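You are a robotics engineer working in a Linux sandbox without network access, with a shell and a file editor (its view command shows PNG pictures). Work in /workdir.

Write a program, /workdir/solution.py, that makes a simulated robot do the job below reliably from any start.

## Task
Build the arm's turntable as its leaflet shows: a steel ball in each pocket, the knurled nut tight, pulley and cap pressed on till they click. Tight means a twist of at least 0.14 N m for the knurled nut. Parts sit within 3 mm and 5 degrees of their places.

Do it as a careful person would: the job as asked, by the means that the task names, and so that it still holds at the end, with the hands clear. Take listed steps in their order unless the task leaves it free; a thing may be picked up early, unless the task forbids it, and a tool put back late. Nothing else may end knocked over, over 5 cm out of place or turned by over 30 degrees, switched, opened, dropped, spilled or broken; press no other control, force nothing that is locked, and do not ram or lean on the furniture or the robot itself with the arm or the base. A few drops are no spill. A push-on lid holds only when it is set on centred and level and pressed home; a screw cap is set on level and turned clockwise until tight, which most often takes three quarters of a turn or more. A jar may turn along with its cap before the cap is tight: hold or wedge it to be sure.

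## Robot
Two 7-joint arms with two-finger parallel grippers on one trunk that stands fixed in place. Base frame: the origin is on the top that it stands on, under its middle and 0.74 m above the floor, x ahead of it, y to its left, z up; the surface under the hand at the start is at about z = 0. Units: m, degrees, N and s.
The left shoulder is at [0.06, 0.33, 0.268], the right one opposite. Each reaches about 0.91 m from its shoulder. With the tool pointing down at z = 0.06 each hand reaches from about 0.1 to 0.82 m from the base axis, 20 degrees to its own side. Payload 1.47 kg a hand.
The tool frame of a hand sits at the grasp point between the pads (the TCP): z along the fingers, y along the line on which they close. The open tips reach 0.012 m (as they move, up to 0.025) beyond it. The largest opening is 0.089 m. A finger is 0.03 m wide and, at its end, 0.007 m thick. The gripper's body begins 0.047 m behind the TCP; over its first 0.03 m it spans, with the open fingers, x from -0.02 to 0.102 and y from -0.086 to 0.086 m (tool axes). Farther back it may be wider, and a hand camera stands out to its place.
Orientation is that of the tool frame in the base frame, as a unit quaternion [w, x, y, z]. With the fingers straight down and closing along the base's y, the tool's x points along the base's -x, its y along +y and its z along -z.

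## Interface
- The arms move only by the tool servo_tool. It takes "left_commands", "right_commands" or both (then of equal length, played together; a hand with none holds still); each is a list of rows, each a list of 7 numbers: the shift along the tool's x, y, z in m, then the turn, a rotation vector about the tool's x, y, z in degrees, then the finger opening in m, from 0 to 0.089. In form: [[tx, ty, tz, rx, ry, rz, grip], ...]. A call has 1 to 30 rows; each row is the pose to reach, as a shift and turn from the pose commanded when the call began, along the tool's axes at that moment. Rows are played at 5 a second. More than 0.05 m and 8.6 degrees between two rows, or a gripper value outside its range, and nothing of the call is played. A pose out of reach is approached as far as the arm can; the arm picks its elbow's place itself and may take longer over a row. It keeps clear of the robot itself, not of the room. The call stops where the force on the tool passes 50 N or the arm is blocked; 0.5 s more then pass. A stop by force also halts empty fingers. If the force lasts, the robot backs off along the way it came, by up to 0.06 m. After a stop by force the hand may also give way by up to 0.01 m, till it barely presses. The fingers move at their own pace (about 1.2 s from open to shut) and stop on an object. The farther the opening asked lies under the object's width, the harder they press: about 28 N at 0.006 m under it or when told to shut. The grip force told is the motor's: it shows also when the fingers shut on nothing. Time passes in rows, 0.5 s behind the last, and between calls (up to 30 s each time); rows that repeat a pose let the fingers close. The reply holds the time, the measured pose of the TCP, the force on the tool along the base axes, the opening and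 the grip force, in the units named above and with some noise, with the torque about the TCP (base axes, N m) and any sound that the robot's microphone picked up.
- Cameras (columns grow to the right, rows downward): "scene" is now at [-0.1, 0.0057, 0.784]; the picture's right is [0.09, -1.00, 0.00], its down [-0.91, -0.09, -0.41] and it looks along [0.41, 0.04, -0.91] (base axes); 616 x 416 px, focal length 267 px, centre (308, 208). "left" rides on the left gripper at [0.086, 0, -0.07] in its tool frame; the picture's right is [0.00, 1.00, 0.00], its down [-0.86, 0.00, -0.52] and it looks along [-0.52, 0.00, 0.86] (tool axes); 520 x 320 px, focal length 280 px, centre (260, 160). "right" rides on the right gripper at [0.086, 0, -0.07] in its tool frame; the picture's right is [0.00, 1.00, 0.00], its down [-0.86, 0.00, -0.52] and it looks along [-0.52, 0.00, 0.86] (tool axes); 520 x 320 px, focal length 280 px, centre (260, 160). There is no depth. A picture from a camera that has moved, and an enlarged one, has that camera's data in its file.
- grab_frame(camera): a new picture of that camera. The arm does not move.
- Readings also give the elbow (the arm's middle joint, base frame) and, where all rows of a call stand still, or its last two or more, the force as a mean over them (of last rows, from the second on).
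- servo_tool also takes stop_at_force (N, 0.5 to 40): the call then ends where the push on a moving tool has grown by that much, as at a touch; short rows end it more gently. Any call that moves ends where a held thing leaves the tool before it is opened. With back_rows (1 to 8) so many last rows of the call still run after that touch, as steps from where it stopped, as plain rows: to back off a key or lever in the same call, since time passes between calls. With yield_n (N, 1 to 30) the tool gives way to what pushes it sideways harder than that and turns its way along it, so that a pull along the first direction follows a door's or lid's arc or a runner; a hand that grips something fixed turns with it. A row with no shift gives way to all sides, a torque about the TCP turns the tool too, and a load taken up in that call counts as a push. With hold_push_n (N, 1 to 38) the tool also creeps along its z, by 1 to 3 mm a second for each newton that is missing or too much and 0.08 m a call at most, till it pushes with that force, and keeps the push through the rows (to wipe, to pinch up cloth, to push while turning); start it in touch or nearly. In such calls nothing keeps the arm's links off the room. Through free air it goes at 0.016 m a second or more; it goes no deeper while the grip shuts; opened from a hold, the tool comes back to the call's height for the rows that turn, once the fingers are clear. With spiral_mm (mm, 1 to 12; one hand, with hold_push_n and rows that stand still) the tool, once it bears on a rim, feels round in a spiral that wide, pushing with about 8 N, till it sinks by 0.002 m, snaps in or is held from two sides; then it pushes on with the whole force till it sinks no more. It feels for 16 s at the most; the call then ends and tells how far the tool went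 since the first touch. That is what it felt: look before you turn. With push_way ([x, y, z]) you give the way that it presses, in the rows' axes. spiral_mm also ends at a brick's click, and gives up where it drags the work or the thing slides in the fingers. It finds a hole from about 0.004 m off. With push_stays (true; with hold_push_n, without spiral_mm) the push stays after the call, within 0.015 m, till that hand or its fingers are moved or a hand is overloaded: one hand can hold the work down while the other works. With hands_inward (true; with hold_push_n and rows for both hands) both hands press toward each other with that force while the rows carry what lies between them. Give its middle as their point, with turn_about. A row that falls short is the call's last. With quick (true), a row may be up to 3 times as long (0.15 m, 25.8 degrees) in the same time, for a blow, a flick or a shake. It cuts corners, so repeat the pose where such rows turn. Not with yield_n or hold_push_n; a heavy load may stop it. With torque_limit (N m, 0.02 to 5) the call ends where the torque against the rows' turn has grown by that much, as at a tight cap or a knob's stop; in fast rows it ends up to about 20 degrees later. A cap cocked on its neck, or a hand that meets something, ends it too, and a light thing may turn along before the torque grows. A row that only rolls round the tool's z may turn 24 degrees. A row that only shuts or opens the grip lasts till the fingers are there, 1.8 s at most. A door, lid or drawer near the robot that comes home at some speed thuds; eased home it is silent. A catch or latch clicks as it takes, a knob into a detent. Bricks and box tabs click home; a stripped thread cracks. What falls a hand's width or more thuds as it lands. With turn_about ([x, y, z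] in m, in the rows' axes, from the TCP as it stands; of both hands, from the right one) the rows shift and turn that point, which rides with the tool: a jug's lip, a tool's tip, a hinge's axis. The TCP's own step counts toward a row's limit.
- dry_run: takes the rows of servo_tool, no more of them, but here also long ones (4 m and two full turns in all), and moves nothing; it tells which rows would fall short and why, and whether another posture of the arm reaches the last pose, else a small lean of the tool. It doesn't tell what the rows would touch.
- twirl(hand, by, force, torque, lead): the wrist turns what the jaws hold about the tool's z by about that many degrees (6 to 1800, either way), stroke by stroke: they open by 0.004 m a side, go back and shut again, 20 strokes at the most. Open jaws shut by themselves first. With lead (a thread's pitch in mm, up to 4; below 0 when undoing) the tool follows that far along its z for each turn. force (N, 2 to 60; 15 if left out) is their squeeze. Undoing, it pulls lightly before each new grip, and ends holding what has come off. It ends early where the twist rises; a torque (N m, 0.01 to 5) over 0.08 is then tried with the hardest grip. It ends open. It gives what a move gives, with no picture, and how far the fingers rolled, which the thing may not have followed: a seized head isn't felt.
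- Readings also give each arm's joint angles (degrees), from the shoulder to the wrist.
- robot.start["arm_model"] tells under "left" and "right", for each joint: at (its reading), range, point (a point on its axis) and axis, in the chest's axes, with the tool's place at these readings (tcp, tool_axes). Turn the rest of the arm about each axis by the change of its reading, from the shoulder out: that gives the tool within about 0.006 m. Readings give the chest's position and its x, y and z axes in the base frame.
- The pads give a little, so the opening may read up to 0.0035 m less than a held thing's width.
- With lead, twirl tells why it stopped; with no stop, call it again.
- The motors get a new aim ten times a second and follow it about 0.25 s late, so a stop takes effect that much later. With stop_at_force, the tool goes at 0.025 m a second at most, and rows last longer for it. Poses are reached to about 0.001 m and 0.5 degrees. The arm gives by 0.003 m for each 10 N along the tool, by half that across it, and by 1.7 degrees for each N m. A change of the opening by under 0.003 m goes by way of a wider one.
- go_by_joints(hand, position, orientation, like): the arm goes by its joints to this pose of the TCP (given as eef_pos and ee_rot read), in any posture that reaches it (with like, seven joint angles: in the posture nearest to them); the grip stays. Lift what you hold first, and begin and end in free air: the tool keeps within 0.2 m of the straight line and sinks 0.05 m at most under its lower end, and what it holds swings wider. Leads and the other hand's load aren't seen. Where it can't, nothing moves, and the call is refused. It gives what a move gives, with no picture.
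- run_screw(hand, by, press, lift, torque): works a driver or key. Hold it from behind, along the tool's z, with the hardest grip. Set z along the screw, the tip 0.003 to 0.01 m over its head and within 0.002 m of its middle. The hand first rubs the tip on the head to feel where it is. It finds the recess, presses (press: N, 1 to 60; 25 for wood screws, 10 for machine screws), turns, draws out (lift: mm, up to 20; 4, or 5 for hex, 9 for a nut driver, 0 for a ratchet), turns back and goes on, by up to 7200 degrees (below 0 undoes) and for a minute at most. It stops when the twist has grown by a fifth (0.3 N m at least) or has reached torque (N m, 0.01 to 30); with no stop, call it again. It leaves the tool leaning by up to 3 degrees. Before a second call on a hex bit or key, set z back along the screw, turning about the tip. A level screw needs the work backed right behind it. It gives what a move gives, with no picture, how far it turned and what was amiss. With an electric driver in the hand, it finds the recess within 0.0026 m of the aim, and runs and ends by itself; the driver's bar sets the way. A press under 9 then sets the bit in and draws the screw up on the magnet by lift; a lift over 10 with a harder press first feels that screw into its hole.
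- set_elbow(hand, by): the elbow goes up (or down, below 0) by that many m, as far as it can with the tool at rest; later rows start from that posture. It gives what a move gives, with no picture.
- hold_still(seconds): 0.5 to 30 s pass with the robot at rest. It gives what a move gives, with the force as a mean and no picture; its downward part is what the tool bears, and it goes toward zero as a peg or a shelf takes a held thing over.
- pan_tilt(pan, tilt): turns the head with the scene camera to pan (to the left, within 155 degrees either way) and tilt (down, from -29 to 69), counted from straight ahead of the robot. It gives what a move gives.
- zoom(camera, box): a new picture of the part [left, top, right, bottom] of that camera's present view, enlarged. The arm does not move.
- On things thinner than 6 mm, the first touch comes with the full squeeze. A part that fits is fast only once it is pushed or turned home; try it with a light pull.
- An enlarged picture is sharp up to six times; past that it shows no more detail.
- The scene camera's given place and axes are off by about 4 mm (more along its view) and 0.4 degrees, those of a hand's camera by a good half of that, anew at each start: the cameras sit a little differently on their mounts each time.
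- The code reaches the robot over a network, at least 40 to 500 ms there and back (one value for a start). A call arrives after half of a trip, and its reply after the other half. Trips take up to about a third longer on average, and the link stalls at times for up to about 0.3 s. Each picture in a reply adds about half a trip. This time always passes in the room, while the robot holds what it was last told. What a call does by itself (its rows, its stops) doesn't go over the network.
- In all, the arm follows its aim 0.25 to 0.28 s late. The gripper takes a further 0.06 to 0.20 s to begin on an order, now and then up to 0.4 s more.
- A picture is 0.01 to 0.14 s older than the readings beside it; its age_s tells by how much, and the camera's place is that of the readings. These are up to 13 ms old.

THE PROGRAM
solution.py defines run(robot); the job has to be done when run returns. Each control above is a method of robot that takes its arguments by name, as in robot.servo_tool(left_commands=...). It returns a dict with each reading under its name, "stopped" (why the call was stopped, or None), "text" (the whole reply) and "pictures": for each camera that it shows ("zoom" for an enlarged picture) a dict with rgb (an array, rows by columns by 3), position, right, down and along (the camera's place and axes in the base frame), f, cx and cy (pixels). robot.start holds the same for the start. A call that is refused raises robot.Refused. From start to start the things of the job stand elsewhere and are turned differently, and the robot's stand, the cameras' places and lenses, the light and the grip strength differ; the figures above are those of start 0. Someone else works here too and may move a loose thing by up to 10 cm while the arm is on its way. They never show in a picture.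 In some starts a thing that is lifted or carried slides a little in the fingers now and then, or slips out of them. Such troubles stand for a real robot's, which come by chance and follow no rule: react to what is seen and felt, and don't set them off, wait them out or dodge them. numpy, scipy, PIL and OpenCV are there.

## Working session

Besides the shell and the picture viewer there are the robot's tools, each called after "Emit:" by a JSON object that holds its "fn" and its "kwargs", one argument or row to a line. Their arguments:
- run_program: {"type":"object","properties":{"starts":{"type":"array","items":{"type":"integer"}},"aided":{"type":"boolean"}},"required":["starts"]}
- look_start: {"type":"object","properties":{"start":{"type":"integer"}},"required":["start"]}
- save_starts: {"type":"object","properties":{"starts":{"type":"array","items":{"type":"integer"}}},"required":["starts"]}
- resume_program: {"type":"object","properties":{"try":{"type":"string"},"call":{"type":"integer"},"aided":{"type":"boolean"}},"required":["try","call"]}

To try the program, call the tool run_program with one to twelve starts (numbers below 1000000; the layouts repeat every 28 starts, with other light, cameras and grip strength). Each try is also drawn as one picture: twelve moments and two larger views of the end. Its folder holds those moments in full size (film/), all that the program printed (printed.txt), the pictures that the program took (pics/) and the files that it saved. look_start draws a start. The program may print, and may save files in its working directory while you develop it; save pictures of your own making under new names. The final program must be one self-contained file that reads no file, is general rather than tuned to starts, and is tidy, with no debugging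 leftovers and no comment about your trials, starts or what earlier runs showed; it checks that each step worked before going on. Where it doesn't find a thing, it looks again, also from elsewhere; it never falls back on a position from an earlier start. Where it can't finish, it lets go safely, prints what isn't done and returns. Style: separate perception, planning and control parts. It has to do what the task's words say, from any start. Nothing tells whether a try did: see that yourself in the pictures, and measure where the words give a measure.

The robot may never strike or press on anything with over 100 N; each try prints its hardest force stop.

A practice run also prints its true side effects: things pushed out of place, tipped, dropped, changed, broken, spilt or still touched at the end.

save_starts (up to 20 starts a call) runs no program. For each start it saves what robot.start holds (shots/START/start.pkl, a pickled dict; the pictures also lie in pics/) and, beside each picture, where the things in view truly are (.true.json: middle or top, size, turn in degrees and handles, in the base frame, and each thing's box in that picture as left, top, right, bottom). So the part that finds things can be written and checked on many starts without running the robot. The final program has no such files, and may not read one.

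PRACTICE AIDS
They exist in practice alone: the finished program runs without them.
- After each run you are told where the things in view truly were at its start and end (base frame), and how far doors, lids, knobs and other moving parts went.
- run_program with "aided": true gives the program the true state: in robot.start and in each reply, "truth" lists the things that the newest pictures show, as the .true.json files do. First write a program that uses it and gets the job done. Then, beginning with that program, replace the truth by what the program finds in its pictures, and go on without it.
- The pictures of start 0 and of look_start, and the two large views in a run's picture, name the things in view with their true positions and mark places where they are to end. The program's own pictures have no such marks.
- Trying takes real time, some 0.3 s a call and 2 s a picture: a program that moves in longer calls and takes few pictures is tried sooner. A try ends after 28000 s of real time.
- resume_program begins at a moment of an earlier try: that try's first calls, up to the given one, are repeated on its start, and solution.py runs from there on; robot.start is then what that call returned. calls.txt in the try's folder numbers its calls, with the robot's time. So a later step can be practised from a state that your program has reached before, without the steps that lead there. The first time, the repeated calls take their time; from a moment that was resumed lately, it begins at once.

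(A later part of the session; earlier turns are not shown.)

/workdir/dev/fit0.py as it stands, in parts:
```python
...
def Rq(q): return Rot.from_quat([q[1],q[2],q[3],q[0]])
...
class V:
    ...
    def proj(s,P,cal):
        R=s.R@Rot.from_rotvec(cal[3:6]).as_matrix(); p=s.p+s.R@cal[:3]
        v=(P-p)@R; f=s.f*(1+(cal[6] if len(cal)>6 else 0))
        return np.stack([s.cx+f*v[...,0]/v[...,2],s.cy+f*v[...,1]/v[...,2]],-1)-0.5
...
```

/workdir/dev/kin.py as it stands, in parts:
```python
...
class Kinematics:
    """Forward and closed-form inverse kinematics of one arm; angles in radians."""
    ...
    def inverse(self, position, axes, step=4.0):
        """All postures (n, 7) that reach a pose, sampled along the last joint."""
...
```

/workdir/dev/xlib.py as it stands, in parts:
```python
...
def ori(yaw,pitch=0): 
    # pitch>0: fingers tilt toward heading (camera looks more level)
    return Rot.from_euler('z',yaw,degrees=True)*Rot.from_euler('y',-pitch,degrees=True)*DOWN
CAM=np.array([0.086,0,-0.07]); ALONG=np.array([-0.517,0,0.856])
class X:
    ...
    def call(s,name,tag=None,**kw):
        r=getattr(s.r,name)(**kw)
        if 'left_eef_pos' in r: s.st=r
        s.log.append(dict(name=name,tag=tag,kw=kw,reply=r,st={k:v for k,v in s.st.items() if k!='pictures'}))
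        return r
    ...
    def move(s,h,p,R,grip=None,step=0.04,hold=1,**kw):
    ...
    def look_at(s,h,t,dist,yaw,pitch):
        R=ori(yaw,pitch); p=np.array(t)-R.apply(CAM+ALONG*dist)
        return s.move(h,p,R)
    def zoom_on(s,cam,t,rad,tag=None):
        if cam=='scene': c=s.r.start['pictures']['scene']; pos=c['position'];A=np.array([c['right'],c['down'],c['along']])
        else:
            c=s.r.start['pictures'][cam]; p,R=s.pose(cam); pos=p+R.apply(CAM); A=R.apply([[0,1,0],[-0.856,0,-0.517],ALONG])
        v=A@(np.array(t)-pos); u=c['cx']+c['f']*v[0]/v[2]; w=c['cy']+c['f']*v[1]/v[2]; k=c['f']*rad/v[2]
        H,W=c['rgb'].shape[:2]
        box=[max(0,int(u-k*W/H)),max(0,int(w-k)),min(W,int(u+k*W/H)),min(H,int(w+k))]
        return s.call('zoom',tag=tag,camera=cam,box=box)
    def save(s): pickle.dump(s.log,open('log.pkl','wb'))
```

```bash
cd /workdir
cat > dev/e5.py <<'E'
def run(robot):
    x=X(robot)
    K={h:Kinematics(robot.start['arm_model'][h],np.array(robot.start['chest position'])) for h in('left','right')}
    def go(h,p,R,flip=False):
        q=np.degrees(K[h].inverse(np.array(p),R.as_matrix(),2)); q=q[((q[:,5]<0)==flip)&(abs(q[:,0])<130)]
        if not len(q): return False
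        like=q[(abs(q[:,2])+0.3*abs(q[:,0])+3*np.maximum(0,abs(q[:,4])-160)+3*np.maximum(0,abs(q[:,6])-150)).argmin()]
        q=R.as_quat()
        try:
            x.call('go_by_joints',hand=h,position=[float(v) for v in p],orientation=[q[3],q[0],q[1],q[2]],like=[float(v) for v in like])
            x.cmd[h]=(np.array(p,float),R); return True
        except robot.Refused as e: print('refused',p);return False
    try:
        y0=-0.4 if robot.start['head pan, tilt'][0]<-25 else 0
        go('left',[0.3,0.47,0.35],ori(60))
        go('right',[0.3,-0.47,0.35] if y0==0 else [0.3,-0.05,0.35],ori(-70 if y0==0 else 0))
        c=x.call('grab_frame',tag='scene',camera='scene')['pictures']['scene']
        A=np.array([c['right'],c['down'],c['along']])
        for xx in(0.17,0.43):
            for yy in(-0.22,0.15):
                P=np.array([[xx+a,y0+yy+b,0] for a in(-.15,.15) for b in(-.21,.21)]);v=(P-c['position'])@A.T;u=v[:,:2]/v[:,2:]*c['f']+[c['cx'],c['cy']]
                x.call('zoom',tag='tile',camera='scene',box=[int(t) for t in(*u.min(0),*u.max(0))])
        for t,yaw in(((0.33,y0-0.22,0),-90),((0.22,y0+0.0,0),-90 if y0==0 else -140)):
            R=ori(yaw,-20); p=np.array(t)-R.apply(CAM+ALONG*0.4)
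            if go('right',p,R):
                x.call('grab_frame',tag='sweep',camera='right')
                for b in([60,0,300,150],[220,0,460,150],[140,110,380,260]): x.call('zoom',tag='sweeptile',camera='right',box=b)
        w=[t for l in x.log for t in l['reply'].get('truth',[]) if t['name']=='brass washer']
        if w:
            t=w[0]['centre'];R=ori(-70,0)
            if go('right',[t[0],t[1],0.13],R):
                x.zoom_on('right',t,0.04,'washer');x.call('grab_frame',tag='hover',camera='right')
                print(w[0])
    finally: x.save()
E
(echo 'from scipy.spatial.transform import Rotation'; cat dev/xlib.py dev/kin.py dev/e5.py) > solution.py
```

```text
(no output)
```

Emit:
{"fn": "run_program", "kwargs": {
  "starts": [1,3,4,6,9,10,11],
  "aided": true
}}

```text
start 1: the program ran to its end; ended at 18 s after 20 calls; force stops 0; side effects: none; picture: runs/008_start1/film.png
truly, at the start (base frame, m): turntable base middle [0.336, 0.039, 0.046], turned 167.0 degrees; ball cage middle [0.266, 0.234, 0.009], turned 164.0 degrees; steel ball middle [0.448, -0.222, 0.01], turned -39.0 degrees; steel ball middle [0.51, -0.154, 0.01], turned -83.0 degrees; steel ball middle [0.432, -0.128, 0.01], turned 25.0 degrees; platter middle [0.554, 0.224, 0.014], turned 157.0 degrees; sealed bearing middle [0.417, -0.303, 0.005], turned 49.0 degrees; brass washer middle [0.317, -0.219, 0.006], turned -85.0 degrees; toothed pulley middle [0.483, 0.013, 0.007], turned -174.0 degrees; knurled nut middle [0.394, -0.383, 0.011], turned -33.0 degrees; encoder cap middle [0.437, -0.173, 0.007], turned 100.0 degrees; turntable leaflet middle [0.635, -0.12, 0.133], turned -90.0 degrees; blue fuse middle [0.366, 0.355, 0.019], turned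 -90.0 degrees; red fuse middle [0.308, 0.355, 0.019], turned -90.0 degrees; thumb nut middle [0.448, 0.355, 0.007], turned -90.0 degrees; yellow fuse middle [0.25, 0.355, 0.019], turned -90.0 degrees
truly, at the end (base frame, m): turntable base middle [0.336, 0.039, 0.046], turned 167.0 degrees; ball cage middle [0.266, 0.234, 0.009], turned 164.0 degrees; steel ball middle [0.238, -0.291, 0.01], turned -16.0 degrees; steel ball middle [0.448, -0.222, 0.01], turned -39.0 degrees; steel ball middle [0.51, -0.154, 0.01], turned -83.0 degrees; steel ball middle [0.188, -0.28, 0.01], turned 42.0 degrees; steel ball middle [0.432, -0.128, 0.01], turned 25.0 degrees; platter middle [0.554, 0.224, 0.014], turned 157.0 degrees; sealed bearing middle [0.417, -0.303, 0.005], turned 49.0 degrees; brass washer middle [0.317, -0.219, 0.006], turned -85.0 degrees; toothed pulley middle [0.483, 0.013, 0.007], turned -174.0 degrees; knurled nut middle [0.394, -0.383, 0.011], turned -33.0 degrees; encoder cap middle [0.437, -0.173, 0.007], turned 100.0 degrees; turntable leaflet middle [0.635, -0.12, 0.133], turned -90.0 degrees; terminal block middle [0.32, 0.42, 0.011], turned -90.0 degrees; red fuse middle [0.308, 0.355, 0.019], turned -90.0 degrees
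{'name': 'brass washer', 'centre': [0.317, -0.219, 0.006], 'size': [0.026, 0.026, 0.004], 'yaw': -85.0, 'tilt': 0, 'foot_top_z': [0.004, 0.008]}

start 3: the program ran to its end; ended at 20 s after 20 calls; force stops 0; side effects: none; picture: runs/008_start3/film.png
truly, at the start (base frame, m): turntable base middle [0.191, -0.017, 0.046], turned -3.0 degrees; ball cage middle [0.28, 0.211, 0.009], turned 19.0 degrees; steel ball middle [0.374, 0.043, 0.01], turned -69.0 degrees; steel ball middle [0.33, 0.023, 0.01], turned 12.0 degrees; platter middle [0.458, 0.199, 0.014], turned -86.0 degrees; sealed bearing middle [0.494, -0.035, 0.005], turned 80.0 degrees; nylon spacer middle [0.343, -0.043, 0.007], turned -53.0 degrees; brass washer middle [0.358, -0.184, 0.006], turned -84.0 degrees; toothed pulley middle [0.418, -0.062, 0.007], turned 46.0 degrees; knurled nut middle [0.478, -0.226, 0.011], turned -115.0 degrees; encoder cap middle [0.433, -0.141, 0.007], turned -173.0 degrees; blue fuse middle [0.366, 0.355, 0.019], turned -90.0 degrees; turntable leaflet middle [0.632, -0.115, 0.133], turned -89.0 degrees; thumb nut middle [0.448, 0.355, 0.007], turned -90.0 degrees; red fuse middle [0.308, 0.355, 0.019], turned -90.0 degrees; yellow fuse middle [0.25, 0.355, 0.019], turned -90.0 degrees
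truly, at the end (base frame, m): turntable base middle [0.191, -0.017, 0.046], turned -3.0 degrees; ball cage middle [0.28, 0.211, 0.009], turned 19.0 degrees; steel ball middle [0.374, 0.043, 0.01], turned -69.0 degrees; steel ball middle [0.255, -0.309, 0.01], turned -52.0 degrees; steel ball middle [0.274, -0.135, 0.014], turned 85.0 degrees; steel ball middle [0.244, -0.391, 0.01], turned -73.0 degrees; steel ball middle [0.201, -0.158, 0.01], turned 48.0 degrees; platter middle [0.458, 0.199, 0.014], turned -86.0 degrees; sealed bearing middle [0.494, -0.035, 0.005], turned 80.0 degrees; nylon spacer middle [0.343, -0.043, 0.007], turned -53.0 degrees; brass washer middle [0.358, -0.184, 0.006], turned -84.0 degrees; toothed pulley middle [0.418, -0.062, 0.007], turned 46.0 degrees; knurled nut middle [0.478, -0.226, 0.011], turned -115.0 degrees; encoder cap middle [0.433, -0.141, 0.007], turned -173.0 degrees; turntable leaflet middle [0.632, -0.115, 0.133], turned -89.0 degrees; terminal block middle [0.32, 0.42, 0.011], turned -90.0 degrees
{'name': 'brass washer', 'centre': [0.358, -0.184, 0.006], 'size': [0.026, 0.026, 0.004], 'yaw': -84.0, 'tilt': 0, 'foot_top_z': [0.004, 0.008]}

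start 4: the program ran to its end; ended at 16 s after 20 calls; force stops 0; side effects: none; picture: runs/008_start4/film.png
truly, at the start (base frame, m): turntable base middle [0.18, 0.01, 0.046], turned 117.0 degrees; ball cage middle [0.166, 0.196, 0.009], turned -177.0 degrees; steel ball middle [0.474, -0.315, 0.01], turned -2.0 degrees; steel ball middle [0.149, -0.123, 0.01], turned 3.0 degrees; steel ball middle [0.352, -0.358, 0.01], turned -30.0 degrees; steel ball middle [0.48, -0.179, 0.01], turned -85.0 degrees; steel ball middle [0.373, 0.025, 0.01], turned 146.0 degrees; steel ball middle [0.449, -0.05, 0.01], turned 14.0 degrees; steel ball middle [0.281, -0.321, 0.01], turned 159.0 degrees; steel ball middle [0.305, -0.082, 0.01], turned -57.0 degrees; steel ball middle [0.35, -0.1, 0.01], turned -87.0 degrees; steel ball middle [0.236, -0.305, 0.01], turned -127.0 degrees; platter middle [0.509, 0.232, 0.014], turned -1.0 degrees; sealed bearing middle [0.324, 0.056, 0.005], turned -5.0 degrees; nylon spacer middle [0.438, -0.228, 0.007], turned -14.0 degrees; brass washer middle [0.36, -0.204, 0.007], turned -115.0 degrees
truly, at the end (base frame, m): turntable base middle [0.18, 0.01, 0.046], turned 117.0 degrees; ball cage middle [0.166, 0.196, 0.009], turned -177.0 degrees; steel ball middle [0.474, -0.315, 0.01], turned -2.0 degrees; steel ball middle [0.149, -0.123, 0.01], turned 3.0 degrees; steel ball middle [0.352, -0.358, 0.01], turned -30.0 degrees; steel ball middle [0.48, -0.179, 0.01], turned -85.0 degrees; steel ball middle [0.373, 0.025, 0.01], turned 146.0 degrees; steel ball middle [0.449, -0.05, 0.01], turned 14.0 degrees; steel ball middle [0.281, -0.321, 0.01], turned 159.0 degrees; steel ball middle [0.305,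 -0.082, 0.01], turned -57.0 degrees; steel ball middle [0.35, -0.1, 0.01], turned -87.0 degrees; steel ball middle [0.236, -0.305, 0.01], turned -127.0 degrees; platter middle [0.509, 0.232, 0.014], turned -1.0 degrees; sealed bearing middle [0.324, 0.056, 0.005], turned -5.0 degrees; nylon spacer middle [0.438, -0.228, 0.007], turned -14.0 degrees; brass washer middle [0.36, -0.204, 0.007], turned -115.0 degrees
{'name': 'brass washer', 'centre': [0.36, -0.204, 0.007], 'size': [0.026, 0.026, 0.004], 'yaw': -115.0, 'tilt': 4, 'foot_top_z': [0.004, 0.01]}

start 6: the program ran to its end; ended at 14 s after 20 calls; force stops 0; side effects: none; picture: runs/008_start6/film.png
truly, at the start (base frame, m): turntable base middle [0.261, -0.035, 0.046], turned -83.0 degrees; ball cage middle [0.294, 0.225, 0.009], turned 179.0 degrees; steel ball middle [0.462, -0.019, 0.01], turned -153.0 degrees; steel ball middle [0.139, -0.168, 0.01], turned -140.0 degrees; steel ball middle [0.14, -0.085, 0.01], turned -58.0 degrees; steel ball middle [0.415, 0.013, 0.01], turned 105.0 degrees; steel ball middle [0.403, -0.3, 0.01], turned -14.0 degrees; steel ball middle [0.418, -0.037, 0.01], turned -83.0 degrees; steel ball middle [0.124, 0.002, 0.01], turned -18.0 degrees; steel ball middle [0.497, -0.284, 0.01], turned 30.0 degrees; steel ball middle [0.375, -0.08, 0.01], turned 18.0 degrees; steel ball middle [0.309, 0.1, 0.01], turned 87.0 degrees; platter middle [0.472, 0.219, 0.014], turned -73.0 degrees; sealed bearing middle [0.32, -0.318, 0.005], turned 127.0 degrees; nylon spacer middle [0.066, -0.174, 0.007], turned -17.0 degrees; brass washer middle [0.377, -0.188, 0.006], turned -85.0 degrees
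truly, at the end (base frame, m): turntable base middle [0.261, -0.035, 0.046], turned -83.0 degrees; ball cage middle [0.294, 0.225, 0.009], turned 179.0 degrees; steel ball middle [0.462, -0.019, 0.01], turned -153.0 degrees; steel ball middle [0.139, -0.168, 0.01], turned -140.0 degrees; steel ball middle [0.14, -0.085, 0.01], turned -58.0 degrees; steel ball middle [0.415, 0.013, 0.01], turned 105.0 degrees; steel ball middle [0.403, -0.3, 0.01], turned -14.0 degrees; steel ball middle [0.418, -0.037, 0.01], turned -83.0 degrees; steel ball middle [0.124, 0.002, 0.01], turned -18.0 degrees; steel ball middle [0.497, -0.284, 0.01], turned 30.0 degrees; steel ball middle [0.375, -0.08, 0.01], turned 18.0 degrees; steel ball middle [0.309, 0.1, 0.01], turned 87.0 degrees; platter middle [0.472, 0.219, 0.014], turned -73.0 degrees; sealed bearing middle [0.32, -0.318, 0.005], turned 127.0 degrees; nylon spacer middle [0.066, -0.174, 0.007], turned -17.0 degrees; brass washer middle [0.377, -0.188, 0.006], turned -85.0 degrees
{'name': 'brass washer', 'centre': [0.377, -0.188, 0.006], 'size': [0.026, 0.026, 0.004], 'yaw': -85.0, 'tilt': 0, 'foot_top_z': [0.004, 0.008]}

start 9: the program ran to its end; ended at 14 s after 20 calls; force stops 0; side effects: none; picture: runs/008_start9/film.png
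truly, at the start (base frame, m): turntable base middle [0.326, -0.032, 0.046], turned -92.0 degrees; ball cage middle [0.25, 0.171, 0.009], turned 171.0 degrees; steel ball middle [0.499, -0.004, 0.01], turned 20.0 degrees; steel ball middle [0.437, -0.145, 0.01], turned 73.0 degrees; steel ball middle [0.485, -0.168, 0.01], turned 74.0 degrees; platter middle [0.52, 0.242, 0.014], turned -11.0 degrees; sealed bearing middle [0.484, -0.318, 0.005], turned -140.0 degrees; nylon spacer middle [0.45, -0.062, 0.007], turned -163.0 degrees; brass washer middle [0.272, -0.174, 0.006], turned -90.0 degrees; toothed pulley middle [0.482, 0.069, 0.007], turned -8.0 degrees; knurled nut middle [0.379, -0.329, 0.011], turned -106.0 degrees; encoder cap middle [0.512, -0.105, 0.007], turned 18.0 degrees; turntable leaflet middle [0.647, -0.099, 0.133], turned -90.0 degrees; blue fuse middle [0.366, 0.355, 0.019], turned -90.0 degrees; thumb nut middle [0.448, 0.355, 0.007], turned -90.0 degrees; red fuse middle [0.308, 0.355, 0.019], turned -90.0 degrees
truly, at the end (base frame, m): turntable base middle [0.326, -0.032, 0.046], turned -92.0 degrees; ball cage middle [0.25, 0.171, 0.009], turned 171.0 degrees; steel ball middle [0.203, -0.28, 0.01], turned 171.0 degrees; steel ball middle [0.324, -0.167, 0.014], turned -54.0 degrees; steel ball middle [0.163, -0.244, 0.01], turned 91.0 degrees; steel ball middle [0.499, -0.004, 0.01], turned 20.0 degrees; steel ball middle [0.437, -0.145, 0.01], turned 73.0 degrees; steel ball middle [0.124, -0.19, 0.01], turned 96.0 degrees; steel ball middle [0.485, -0.168, 0.01], turned 74.0 degrees; platter middle [0.52, 0.242, 0.014], turned -11.0 degrees; nylon spacer middle [0.45, -0.062, 0.007], turned -163.0 degrees; brass washer middle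 [0.272, -0.174, 0.006], turned -90.0 degrees; toothed pulley middle [0.482, 0.069, 0.007], turned -8.0 degrees; knurled nut middle [0.379, -0.329, 0.011], turned -106.0 degrees; encoder cap middle [0.512, -0.105, 0.007], turned 18.0 degrees; terminal block middle [0.32, 0.42, 0.011], turned -90.0 degrees
{'name': 'brass washer', 'centre': [0.272, -0.174, 0.006], 'size': [0.026, 0.026, 0.004], 'yaw': -90.0, 'tilt': 0, 'foot_top_z': [0.004, 0.008]}

start 10: the program ran to its end; ended at 21 s after 20 calls; force stops 0; side effects: none; picture: runs/008_start10/film.png
truly, at the start (base frame, m): turntable base middle [0.314, -0.408, 0.046], turned -90.0 degrees; ball cage middle [0.236, -0.185, 0.009], turned -136.0 degrees; steel ball middle [0.436, -0.641, 0.01], turned -24.0 degrees; steel ball middle [0.097, -0.527, 0.01], turned 137.0 degrees; steel ball middle [0.478, -0.445, 0.01], turned -17.0 degrees; steel ball middle [0.115, -0.691, 0.01], turned 33.0 degrees; steel ball middle [0.277, -0.742, 0.01], turned -124.0 degrees; steel ball middle [0.501, -0.535, 0.01], turned -171.0 degrees; steel ball middle [0.507, -0.602, 0.01], turned 152.0 degrees; steel ball middle [0.316, -0.563, 0.014], turned -21.0 degrees; steel ball middle [0.337, -0.726, 0.01], turned 167.0 degrees; platter middle [0.449, -0.183, 0.014], turned 133.0 degrees; sealed bearing middle [0.207, -0.363, 0.005], turned -166.0 degrees; nylon spacer middle [0.471, -0.492, 0.007], turned -1.0 degrees; brass washer middle [0.349, -0.612, 0.007], turned -89.0 degrees; toothed pulley middle [0.482, -0.365, 0.007], turned -42.0 degrees
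truly, at the end (base frame, m): turntable base middle [0.314, -0.408, 0.046], turned -90.0 degrees; ball cage middle [0.236, -0.185, 0.009], turned -136.0 degrees; steel ball middle [0.436, -0.641, 0.01], turned -24.0 degrees; steel ball middle [0.478, -0.445, 0.01], turned -17.0 degrees; steel ball middle [0.277, -0.742, 0.01], turned -124.0 degrees; steel ball middle [0.501, -0.535, 0.01], turned -171.0 degrees; steel ball middle [0.507, -0.602, 0.01], turned 152.0 degrees; steel ball middle [0.316, -0.563, 0.014], turned -21.0 degrees; steel ball middle [0.337, -0.726, 0.01], turned 167.0 degrees; platter middle [0.449, -0.183, 0.014], turned 133.0 degrees; nylon spacer middle [0.471, -0.492, 0.007], turned -1.0 degrees; brass washer middle [0.349, -0.612, 0.007], turned -89.0 degrees; toothed pulley middle [0.482, -0.365, 0.007], turned -42.0 degrees; knurled nut middle [0.427, -0.572, 0.011], turned 176.0 degrees; encoder cap middle [0.355, -0.716, 0.007], turned -20.0 degrees; turntable leaflet middle [0.642, -0.52, 0.133], turned -90.0 degrees
{'name': 'brass washer', 'centre': [0.349, -0.612, 0.007], 'size': [0.026, 0.026, 0.004], 'yaw': -89.0, 'tilt': 5, 'foot_top_z': [0.004, 0.011]}

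start 11: the program ran to its end; ended at 19 s after 20 calls; force stops 0; side effects: none; picture: runs/008_start11/film.png
truly, at the start (base frame, m): turntable base middle [0.363, -0.437, 0.046], turned -86.0 degrees; ball cage middle [0.135, -0.175, 0.009], turned -62.0 degrees; steel ball middle [0.256, -0.408, 0.01], turned 10.0 degrees; steel ball middle [0.453, -0.561, 0.01], turned -132.0 degrees; steel ball middle [0.119, -0.671, 0.01], turned -44.0 degrees; steel ball middle [0.153, -0.714, 0.01], turned -123.0 degrees; steel ball middle [0.424, -0.604, 0.01], turned -104.0 degrees; steel ball middle [0.382, -0.299, 0.01], turned 128.0 degrees; steel ball middle [0.218, -0.507, 0.01], turned 90.0 degrees; steel ball middle [0.262, -0.766, 0.01], turned -23.0 degrees; steel ball middle [0.491, -0.667, 0.01], turned 151.0 degrees; steel ball middle [0.13, -0.402, 0.01], turned 111.0 degrees; platter middle [0.469, -0.165, 0.014], turned -18.0 degrees; sealed bearing middle [0.541, -0.306, 0.005], turned 101.0 degrees; nylon spacer middle [0.338, -0.322, 0.007], turned 173.0 degrees; brass washer middle [0.292, -0.601, 0.01], turned -116.0 degrees
truly, at the end (base frame, m): turntable base middle [0.363, -0.437, 0.046], turned -86.0 degrees; ball cage middle [0.135, -0.175, 0.009], turned -62.0 degrees; steel ball middle [0.256, -0.408, 0.01], turned 10.0 degrees; steel ball middle [0.453, -0.561, 0.01], turned -132.0 degrees; steel ball middle [0.119, -0.671, 0.01], turned -44.0 degrees; steel ball middle [0.153, -0.714, 0.01], turned -123.0 degrees; steel ball middle [0.424, -0.604, 0.01], turned -104.0 degrees; steel ball middle [0.382, -0.299, 0.01], turned 128.0 degrees; steel ball middle [0.262, -0.766, 0.01], turned -23.0 degrees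; steel ball middle [0.491, -0.667, 0.01], turned 151.0 degrees; platter middle [0.469, -0.165, 0.014], turned -18.0 degrees; sealed bearing middle [0.541, -0.306, 0.005], turned 101.0 degrees; nylon spacer middle [0.338, -0.322, 0.007], turned 173.0 degrees; brass washer middle [0.292, -0.601, 0.01], turned -116.0 degrees; toothed pulley middle [0.501, -0.384, 0.007], turned -167.0 degrees; knurled nut middle [0.372, -0.745, 0.011], turned 90.0 degrees
{'name': 'brass washer', 'centre': [0.292, -0.601, 0.01], 'size': [0.026, 0.026, 0.004], 'yaw': -116.0, 'tilt': 0, 'foot_top_z': [0.008, 0.012]}
```

```bash
cd /workdir; cat > dev/a5.py <<'E'
import pickle,glob,numpy as np,cv2
from PIL import Image
def ortho(c,x0,x1,y0,y1,res,z=0):
    X,Y=np.meshgrid(np.arange(x1,x0,-res),np.arange(y1,y0,-res),indexing='ij')
    v=(np.stack([X,Y,X*0+z],-1)-c['position'])@np.array([c['right'],c['down'],c['along']]).T
    u=(v[...,:2]/v[...,2:]*c['f']+[c['cx']-.5,c['cy']-.5]).astype(np.float32)
    return cv2.remap(c['rgb'],u[...,0],u[...,1],cv2.INTER_LINEAR)
rows=[];W=[]
for s in(1,3,4,6,9,10,11):
    L=pickle.load(open(f'runs/008_start{s}/log.pkl','rb'))
    pic=lambda t:[list(l['reply']['pictures'].values())[0] for l in L if l['tag']==t]
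    W.append(pic('washer')[0]['rgb'][::-1,::-1])
    y0=-0.4 if s>=10 else 0
    o=ortho(pic('scene')[0],-0.1,0.9,y0-0.55,y0+0.55,0.0017)
    for c in pic('tile'):
        t=ortho(c,-0.1,0.9,y0-0.55,y0+0.55,0.0017);m=cv2.erode(t.min(2),np.ones((3,3)))>0;o[m]=t[m]
    if s in(1,4,6,9,10,11): rows.append(o)
    print(s,[round(c['f']) for c in pic('tile')])
W.append(W[0]*0)
Image.fromarray(np.vstack([np.hstack(W[:4]),np.hstack(W[4:])])).resize((1664,512)).save('m2.png')
Image.fromarray(np.vstack([np.hstack(rows[:3]),np.hstack(rows[3:])])).save('m.png')
E
python3 dev/a5.py
```

```text
1 [1081, 1063, 1264, 1264]
3 [1023, 972, 1228, 1249]
4 [1081, 1053, 1247, 1265]
6 [1102, 1114, 1265, 1282]
9 [1079, 1077, 1259, 1270]
10 [1008, 707, 1194, 872]
11 [986, 779, 1194, 977]
```

View /workdir/m.png

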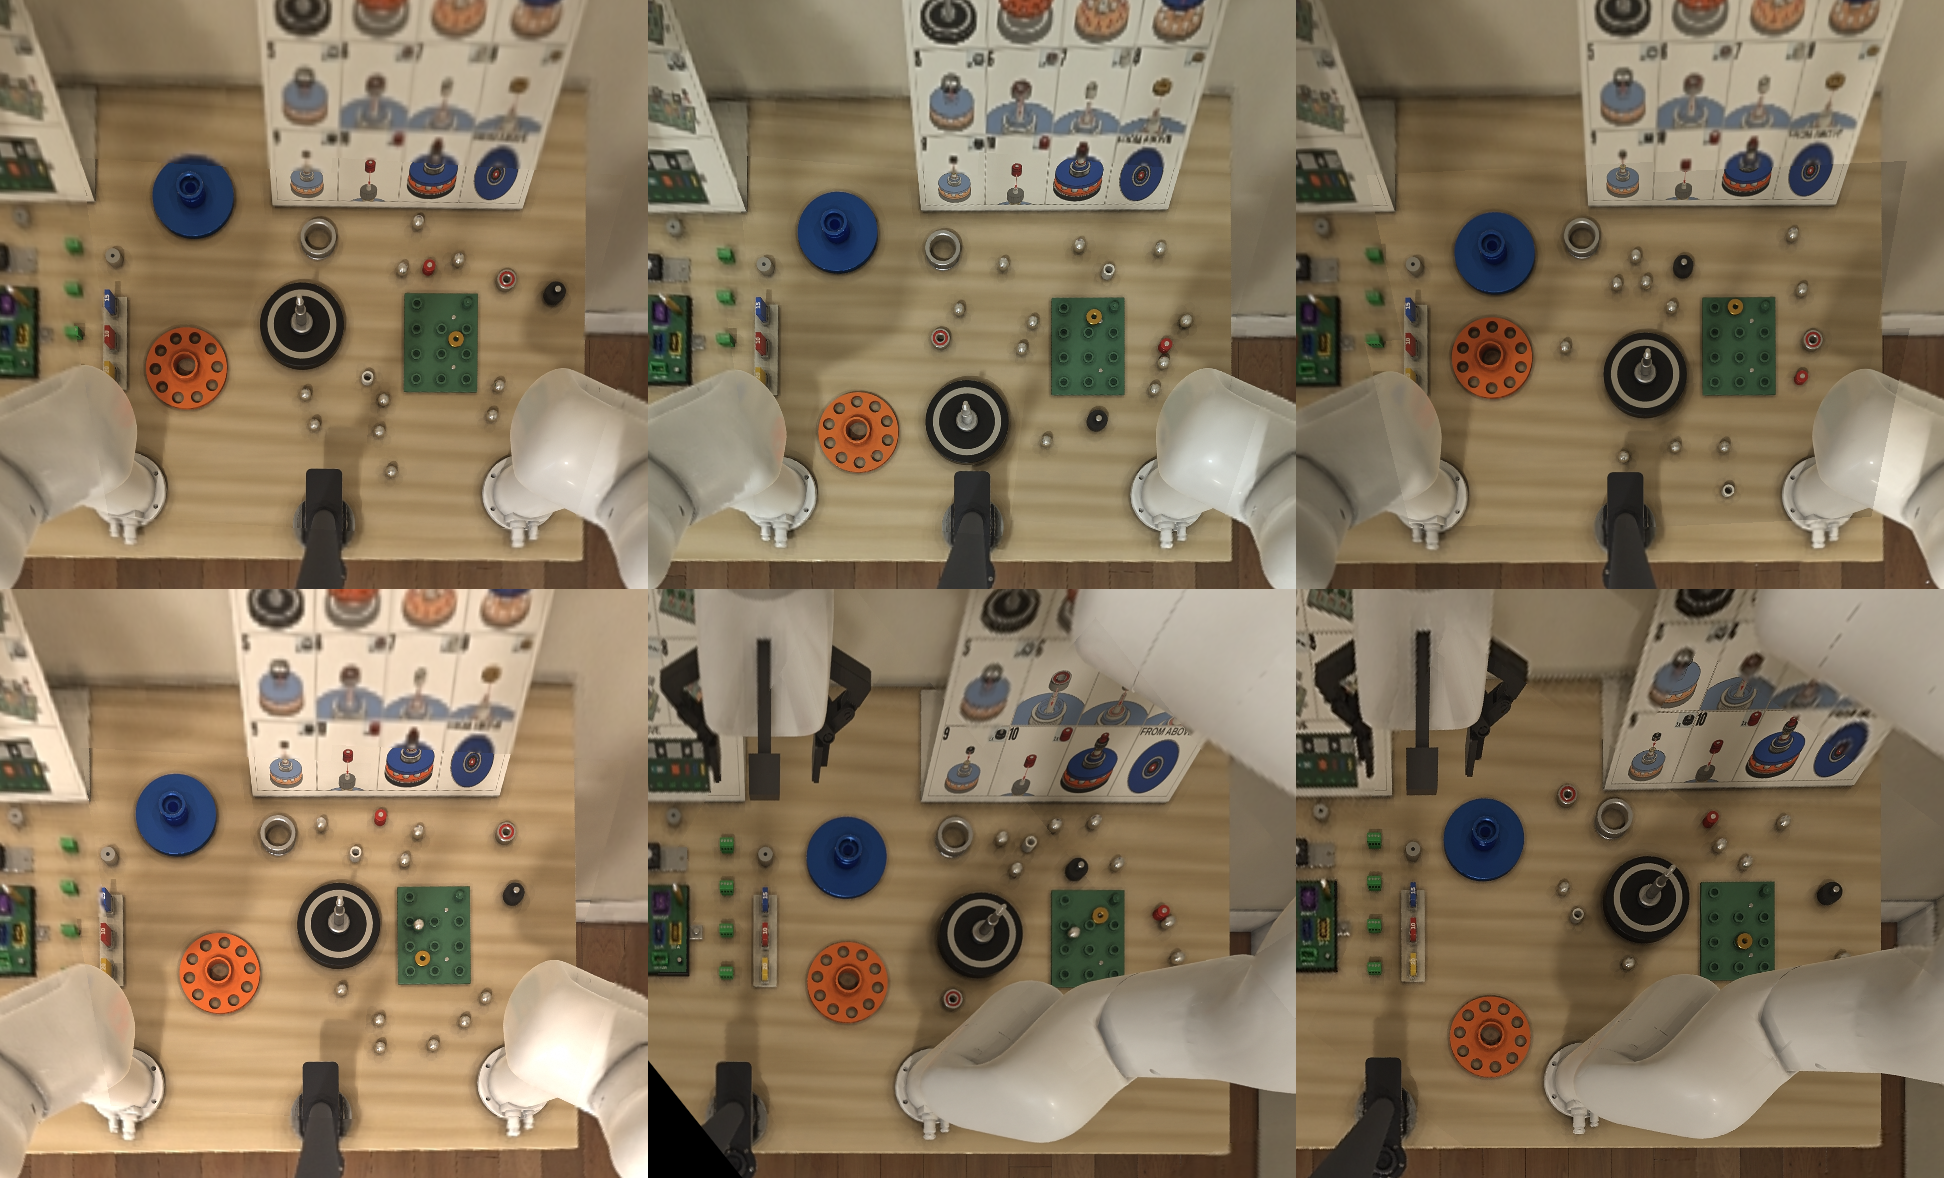

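View /workdir/m2.png

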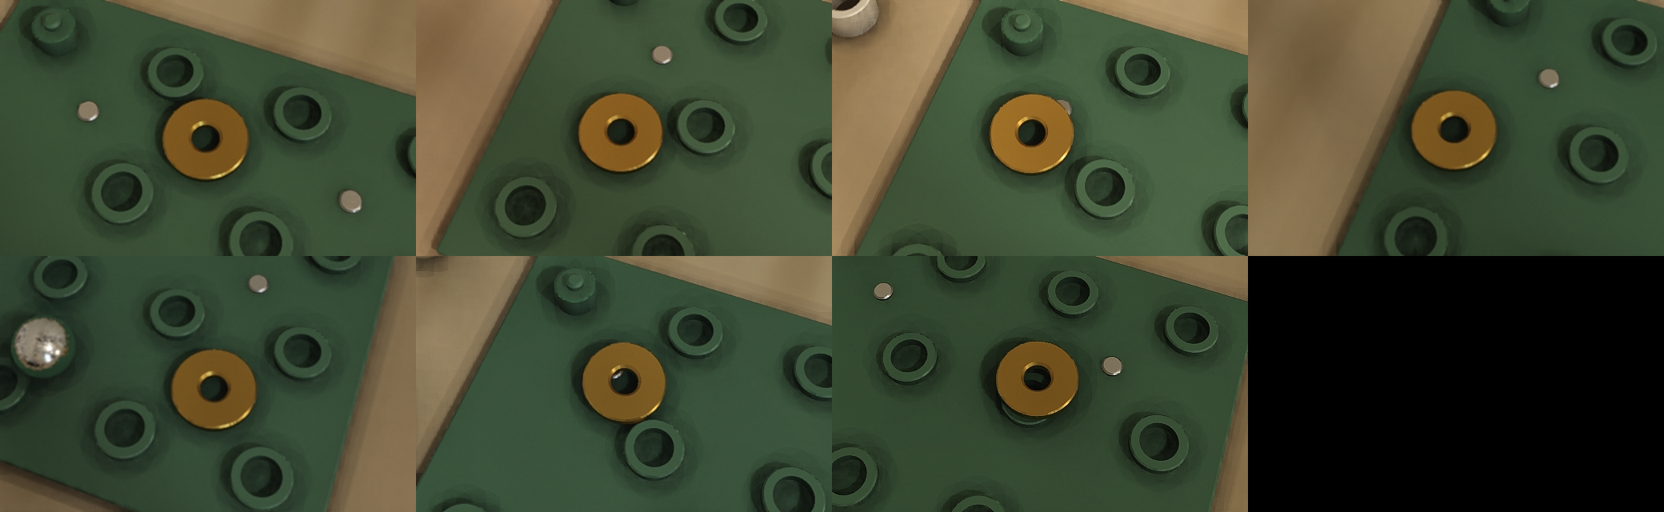

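```bash
cd /workdir
cat > dev/e6.py <<'E'
def run(robot):
    x=X(robot)
    try:
        P=np.array([0.33,-0.08,0.2])
        x.move('left',[0.33,0.3,0.3],ori(-10))
        x.move('right',P,ori(-5),grip=0.026,hold=3)
        x.move('left',[0.33,0.3,0.3],ori(-90,20))
        x.look_at('left',P+[0,0,0.03],0.4,-90,55)
        x.zoom_on('left',P+[0,0,0.1],0.15,'a');x.zoom_on('left',P+[0,0,0.0],0.04,'a')
        x.move('right',P,ori(-90))
        x.zoom_on('left',P+[0,0,0.1],0.15,'b');x.zoom_on('left',P+[0,0,0.0],0.04,'b')
        x.move('right',P,ori(-90),grip=0.06,hold=4)
        x.zoom_on('left',P+[0,0,0.1],0.15,'c')
    finally: x.save()
E
(echo 'from scipy.spatial.transform import Rotation'; cat dev/xlib.py dev/kin.py dev/e6.py) > solution.py; cat > dev/a6.py <<'E'
import sys,glob; sys.path.insert(0,'dev')
from fit0 import *
from PIL import Image,ImageDraw
L=[l for l in pickle.load(open(sorted(glob.glob('runs/*/log.pkl'))[-1],'rb')) if l['tag']]
ims=[]
for l,ax,big in zip(L,(0,0,1,1,1),(1,0,1,0,1)):
    v=V(l);p=np.array(l['st']['right_eef_pos']);R=Rq(l['st']['right_ee_rot'])
    res,half,z0,z1,g=(5e-4,.14,-.29,.04,.02) if big else (1.2e-4,.04,-.04,.035,.005)
    X,Z=np.meshgrid(np.arange(-half,half,res),np.arange(z0,z1,res))
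    T=np.stack([X*(ax==0),X*(ax==1),Z],-1); 
    if not big: T[...,1-ax]+=np.sign(R.inv().apply(v.p-p)[1-ax])*0.015
    u=v.proj(T@R.as_matrix().T+p,np.zeros(6)).astype(np.float32)
    im=cv2.remap(v.rgb,u[...,0],u[...,1],cv2.INTER_CUBIC);im=Image.fromarray((255*(im/255)**0.6).astype(np.uint8));dr=ImageDraw.Draw(im,'RGBA')
    for z in np.arange(np.ceil(z0/g)*g,z1,g): y=(z-z0)/res;dr.line([0,y,im.width,y],fill=(0,255,255,90));dr.text((0,y-10),'%d'%round(z*1000),fill=(255,0,0))
    for x in np.arange(np.ceil(-half/g)*g,half,g): y=(x+half)/res;dr.line([y,0,y,im.height],fill=(0,255,255,90));dr.text((y,0),'%d'%round(x*1000),fill=(255,0,0))
    ims.append(im)
M=Image.new('RGB',(1690,1290))
for i,xy in zip(ims,((0,0),(0,662),(562,0),(670,662),(1124,0))): M.paste(i,xy)
M.save('m.png')
E
```

```text
(no output)
```

Emit:
{"fn": "run_program", "kwargs": {
  "starts": [0]
}}

```text
start 0: the program ran to its end; ended at 18 s after 11 calls; force stops 0; side effects: none; picture: runs/009_start0/film.png
truly, at the start (base frame, m): turntable base middle [0.225, 0.032, 0.046], turned 8.0 degrees; ball cage middle [0.209, 0.224, 0.009], turned 92.0 degrees; steel ball middle [0.268, -0.332, 0.01], turned 126.0 degrees; steel ball middle [0.114, -0.077, 0.01], turned 4.0 degrees; steel ball middle [0.425, -0.056, 0.01], turned -133.0 degrees; steel ball middle [0.341, -0.138, 0.014], turned -142.0 degrees; steel ball middle [0.413, -0.125, 0.01], turned -86.0 degrees; steel ball middle [0.337, -0.299, 0.01], turned 12.0 degrees; steel ball middle [0.334, -0.037, 0.01], turned -146.0 degrees; steel ball middle [0.404, -0.175, 0.01], turned -92.0 degrees; steel ball middle [0.045, -0.152, 0.01], turned -25.0 degrees; platter middle [0.378, 0.309, 0.014], turned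 180.0 degrees; sealed bearing middle [0.439, -0.005, 0.005], turned -61.0 degrees; nylon spacer middle [0.387, -0.289, 0.007], turned 64.0 degrees; brass washer middle [0.289, -0.147, 0.01], turned -109.0 degrees; toothed pulley middle [0.344, 0.167, 0.007], turned -101.0 degrees
truly, at the end (base frame, m): turntable base middle [0.225, 0.032, 0.046], turned 8.0 degrees; ball cage middle [0.209, 0.224, 0.009], turned 92.0 degrees; steel ball middle [0.283, -0.261, 0.01], turned 166.0 degrees; steel ball middle [0.268, -0.332, 0.01], turned 126.0 degrees; steel ball middle [0.114, -0.077, 0.01], turned 4.0 degrees; steel ball middle [0.425, -0.056, 0.01], turned -133.0 degrees; steel ball middle [0.341, -0.138, 0.014], turned -142.0 degrees; steel ball middle [0.413, -0.125, 0.01], turned -86.0 degrees; steel ball middle [0.337, -0.299, 0.01], turned 12.0 degrees; steel ball middle [0.334, -0.037, 0.01], turned -146.0 degrees; steel ball middle [0.404, -0.175, 0.01], turned -92.0 degrees; steel ball middle [0.045, -0.152, 0.01], turned -25.0 degrees; platter middle [0.378, 0.309, 0.014], turned 180.0 degrees; sealed bearing middle [0.439, -0.005, 0.005], turned -61.0 degrees; nylon spacer middle [0.387, -0.289, 0.007], turned 64.0 degrees; brass washer middle [0.289, -0.147, 0.01], turned -109.0 degrees
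left t 1.8 -> [0.33 0.3  0.3 ] err [-0.5 -0.5  0.2] 0.29 [-1.3, -0.7, -0.5] 0.0887 None
right t 4.2 -> [ 0.33 -0.08  0.2 ] err [-0.3 -1.2  0.1] 0.2 [0.2, 0.3, 0.1] 0.0261 None
left t 7.3 -> [0.33 0.3  0.3 ] err [ 0.  -1.1  2. ] 9.27 [0.2, 0.2, -0.5] 0.0887 None
left t 8.4 -> [0.33   0.2124 0.2873] err [-0.2 85.4 15.8] 37.79 [-0.7, 0.2, 0.0] 0.0887 None
right t 13.0 -> [ 0.33 -0.08  0.2 ] err [ 0.  -0.3 -0.5] 0.3 [0.8, -0.2, -0.2] 0.0261 None
right t 16.7 -> [ 0.33 -0.08  0.2 ] err [-0.1 -0.3 -0.6] 0.3 [0.1, -0.3, 0.7] 0.0598 None
```

```bash
cd /workdir; python3 dev/a6.py
```

```text
(no output)
```

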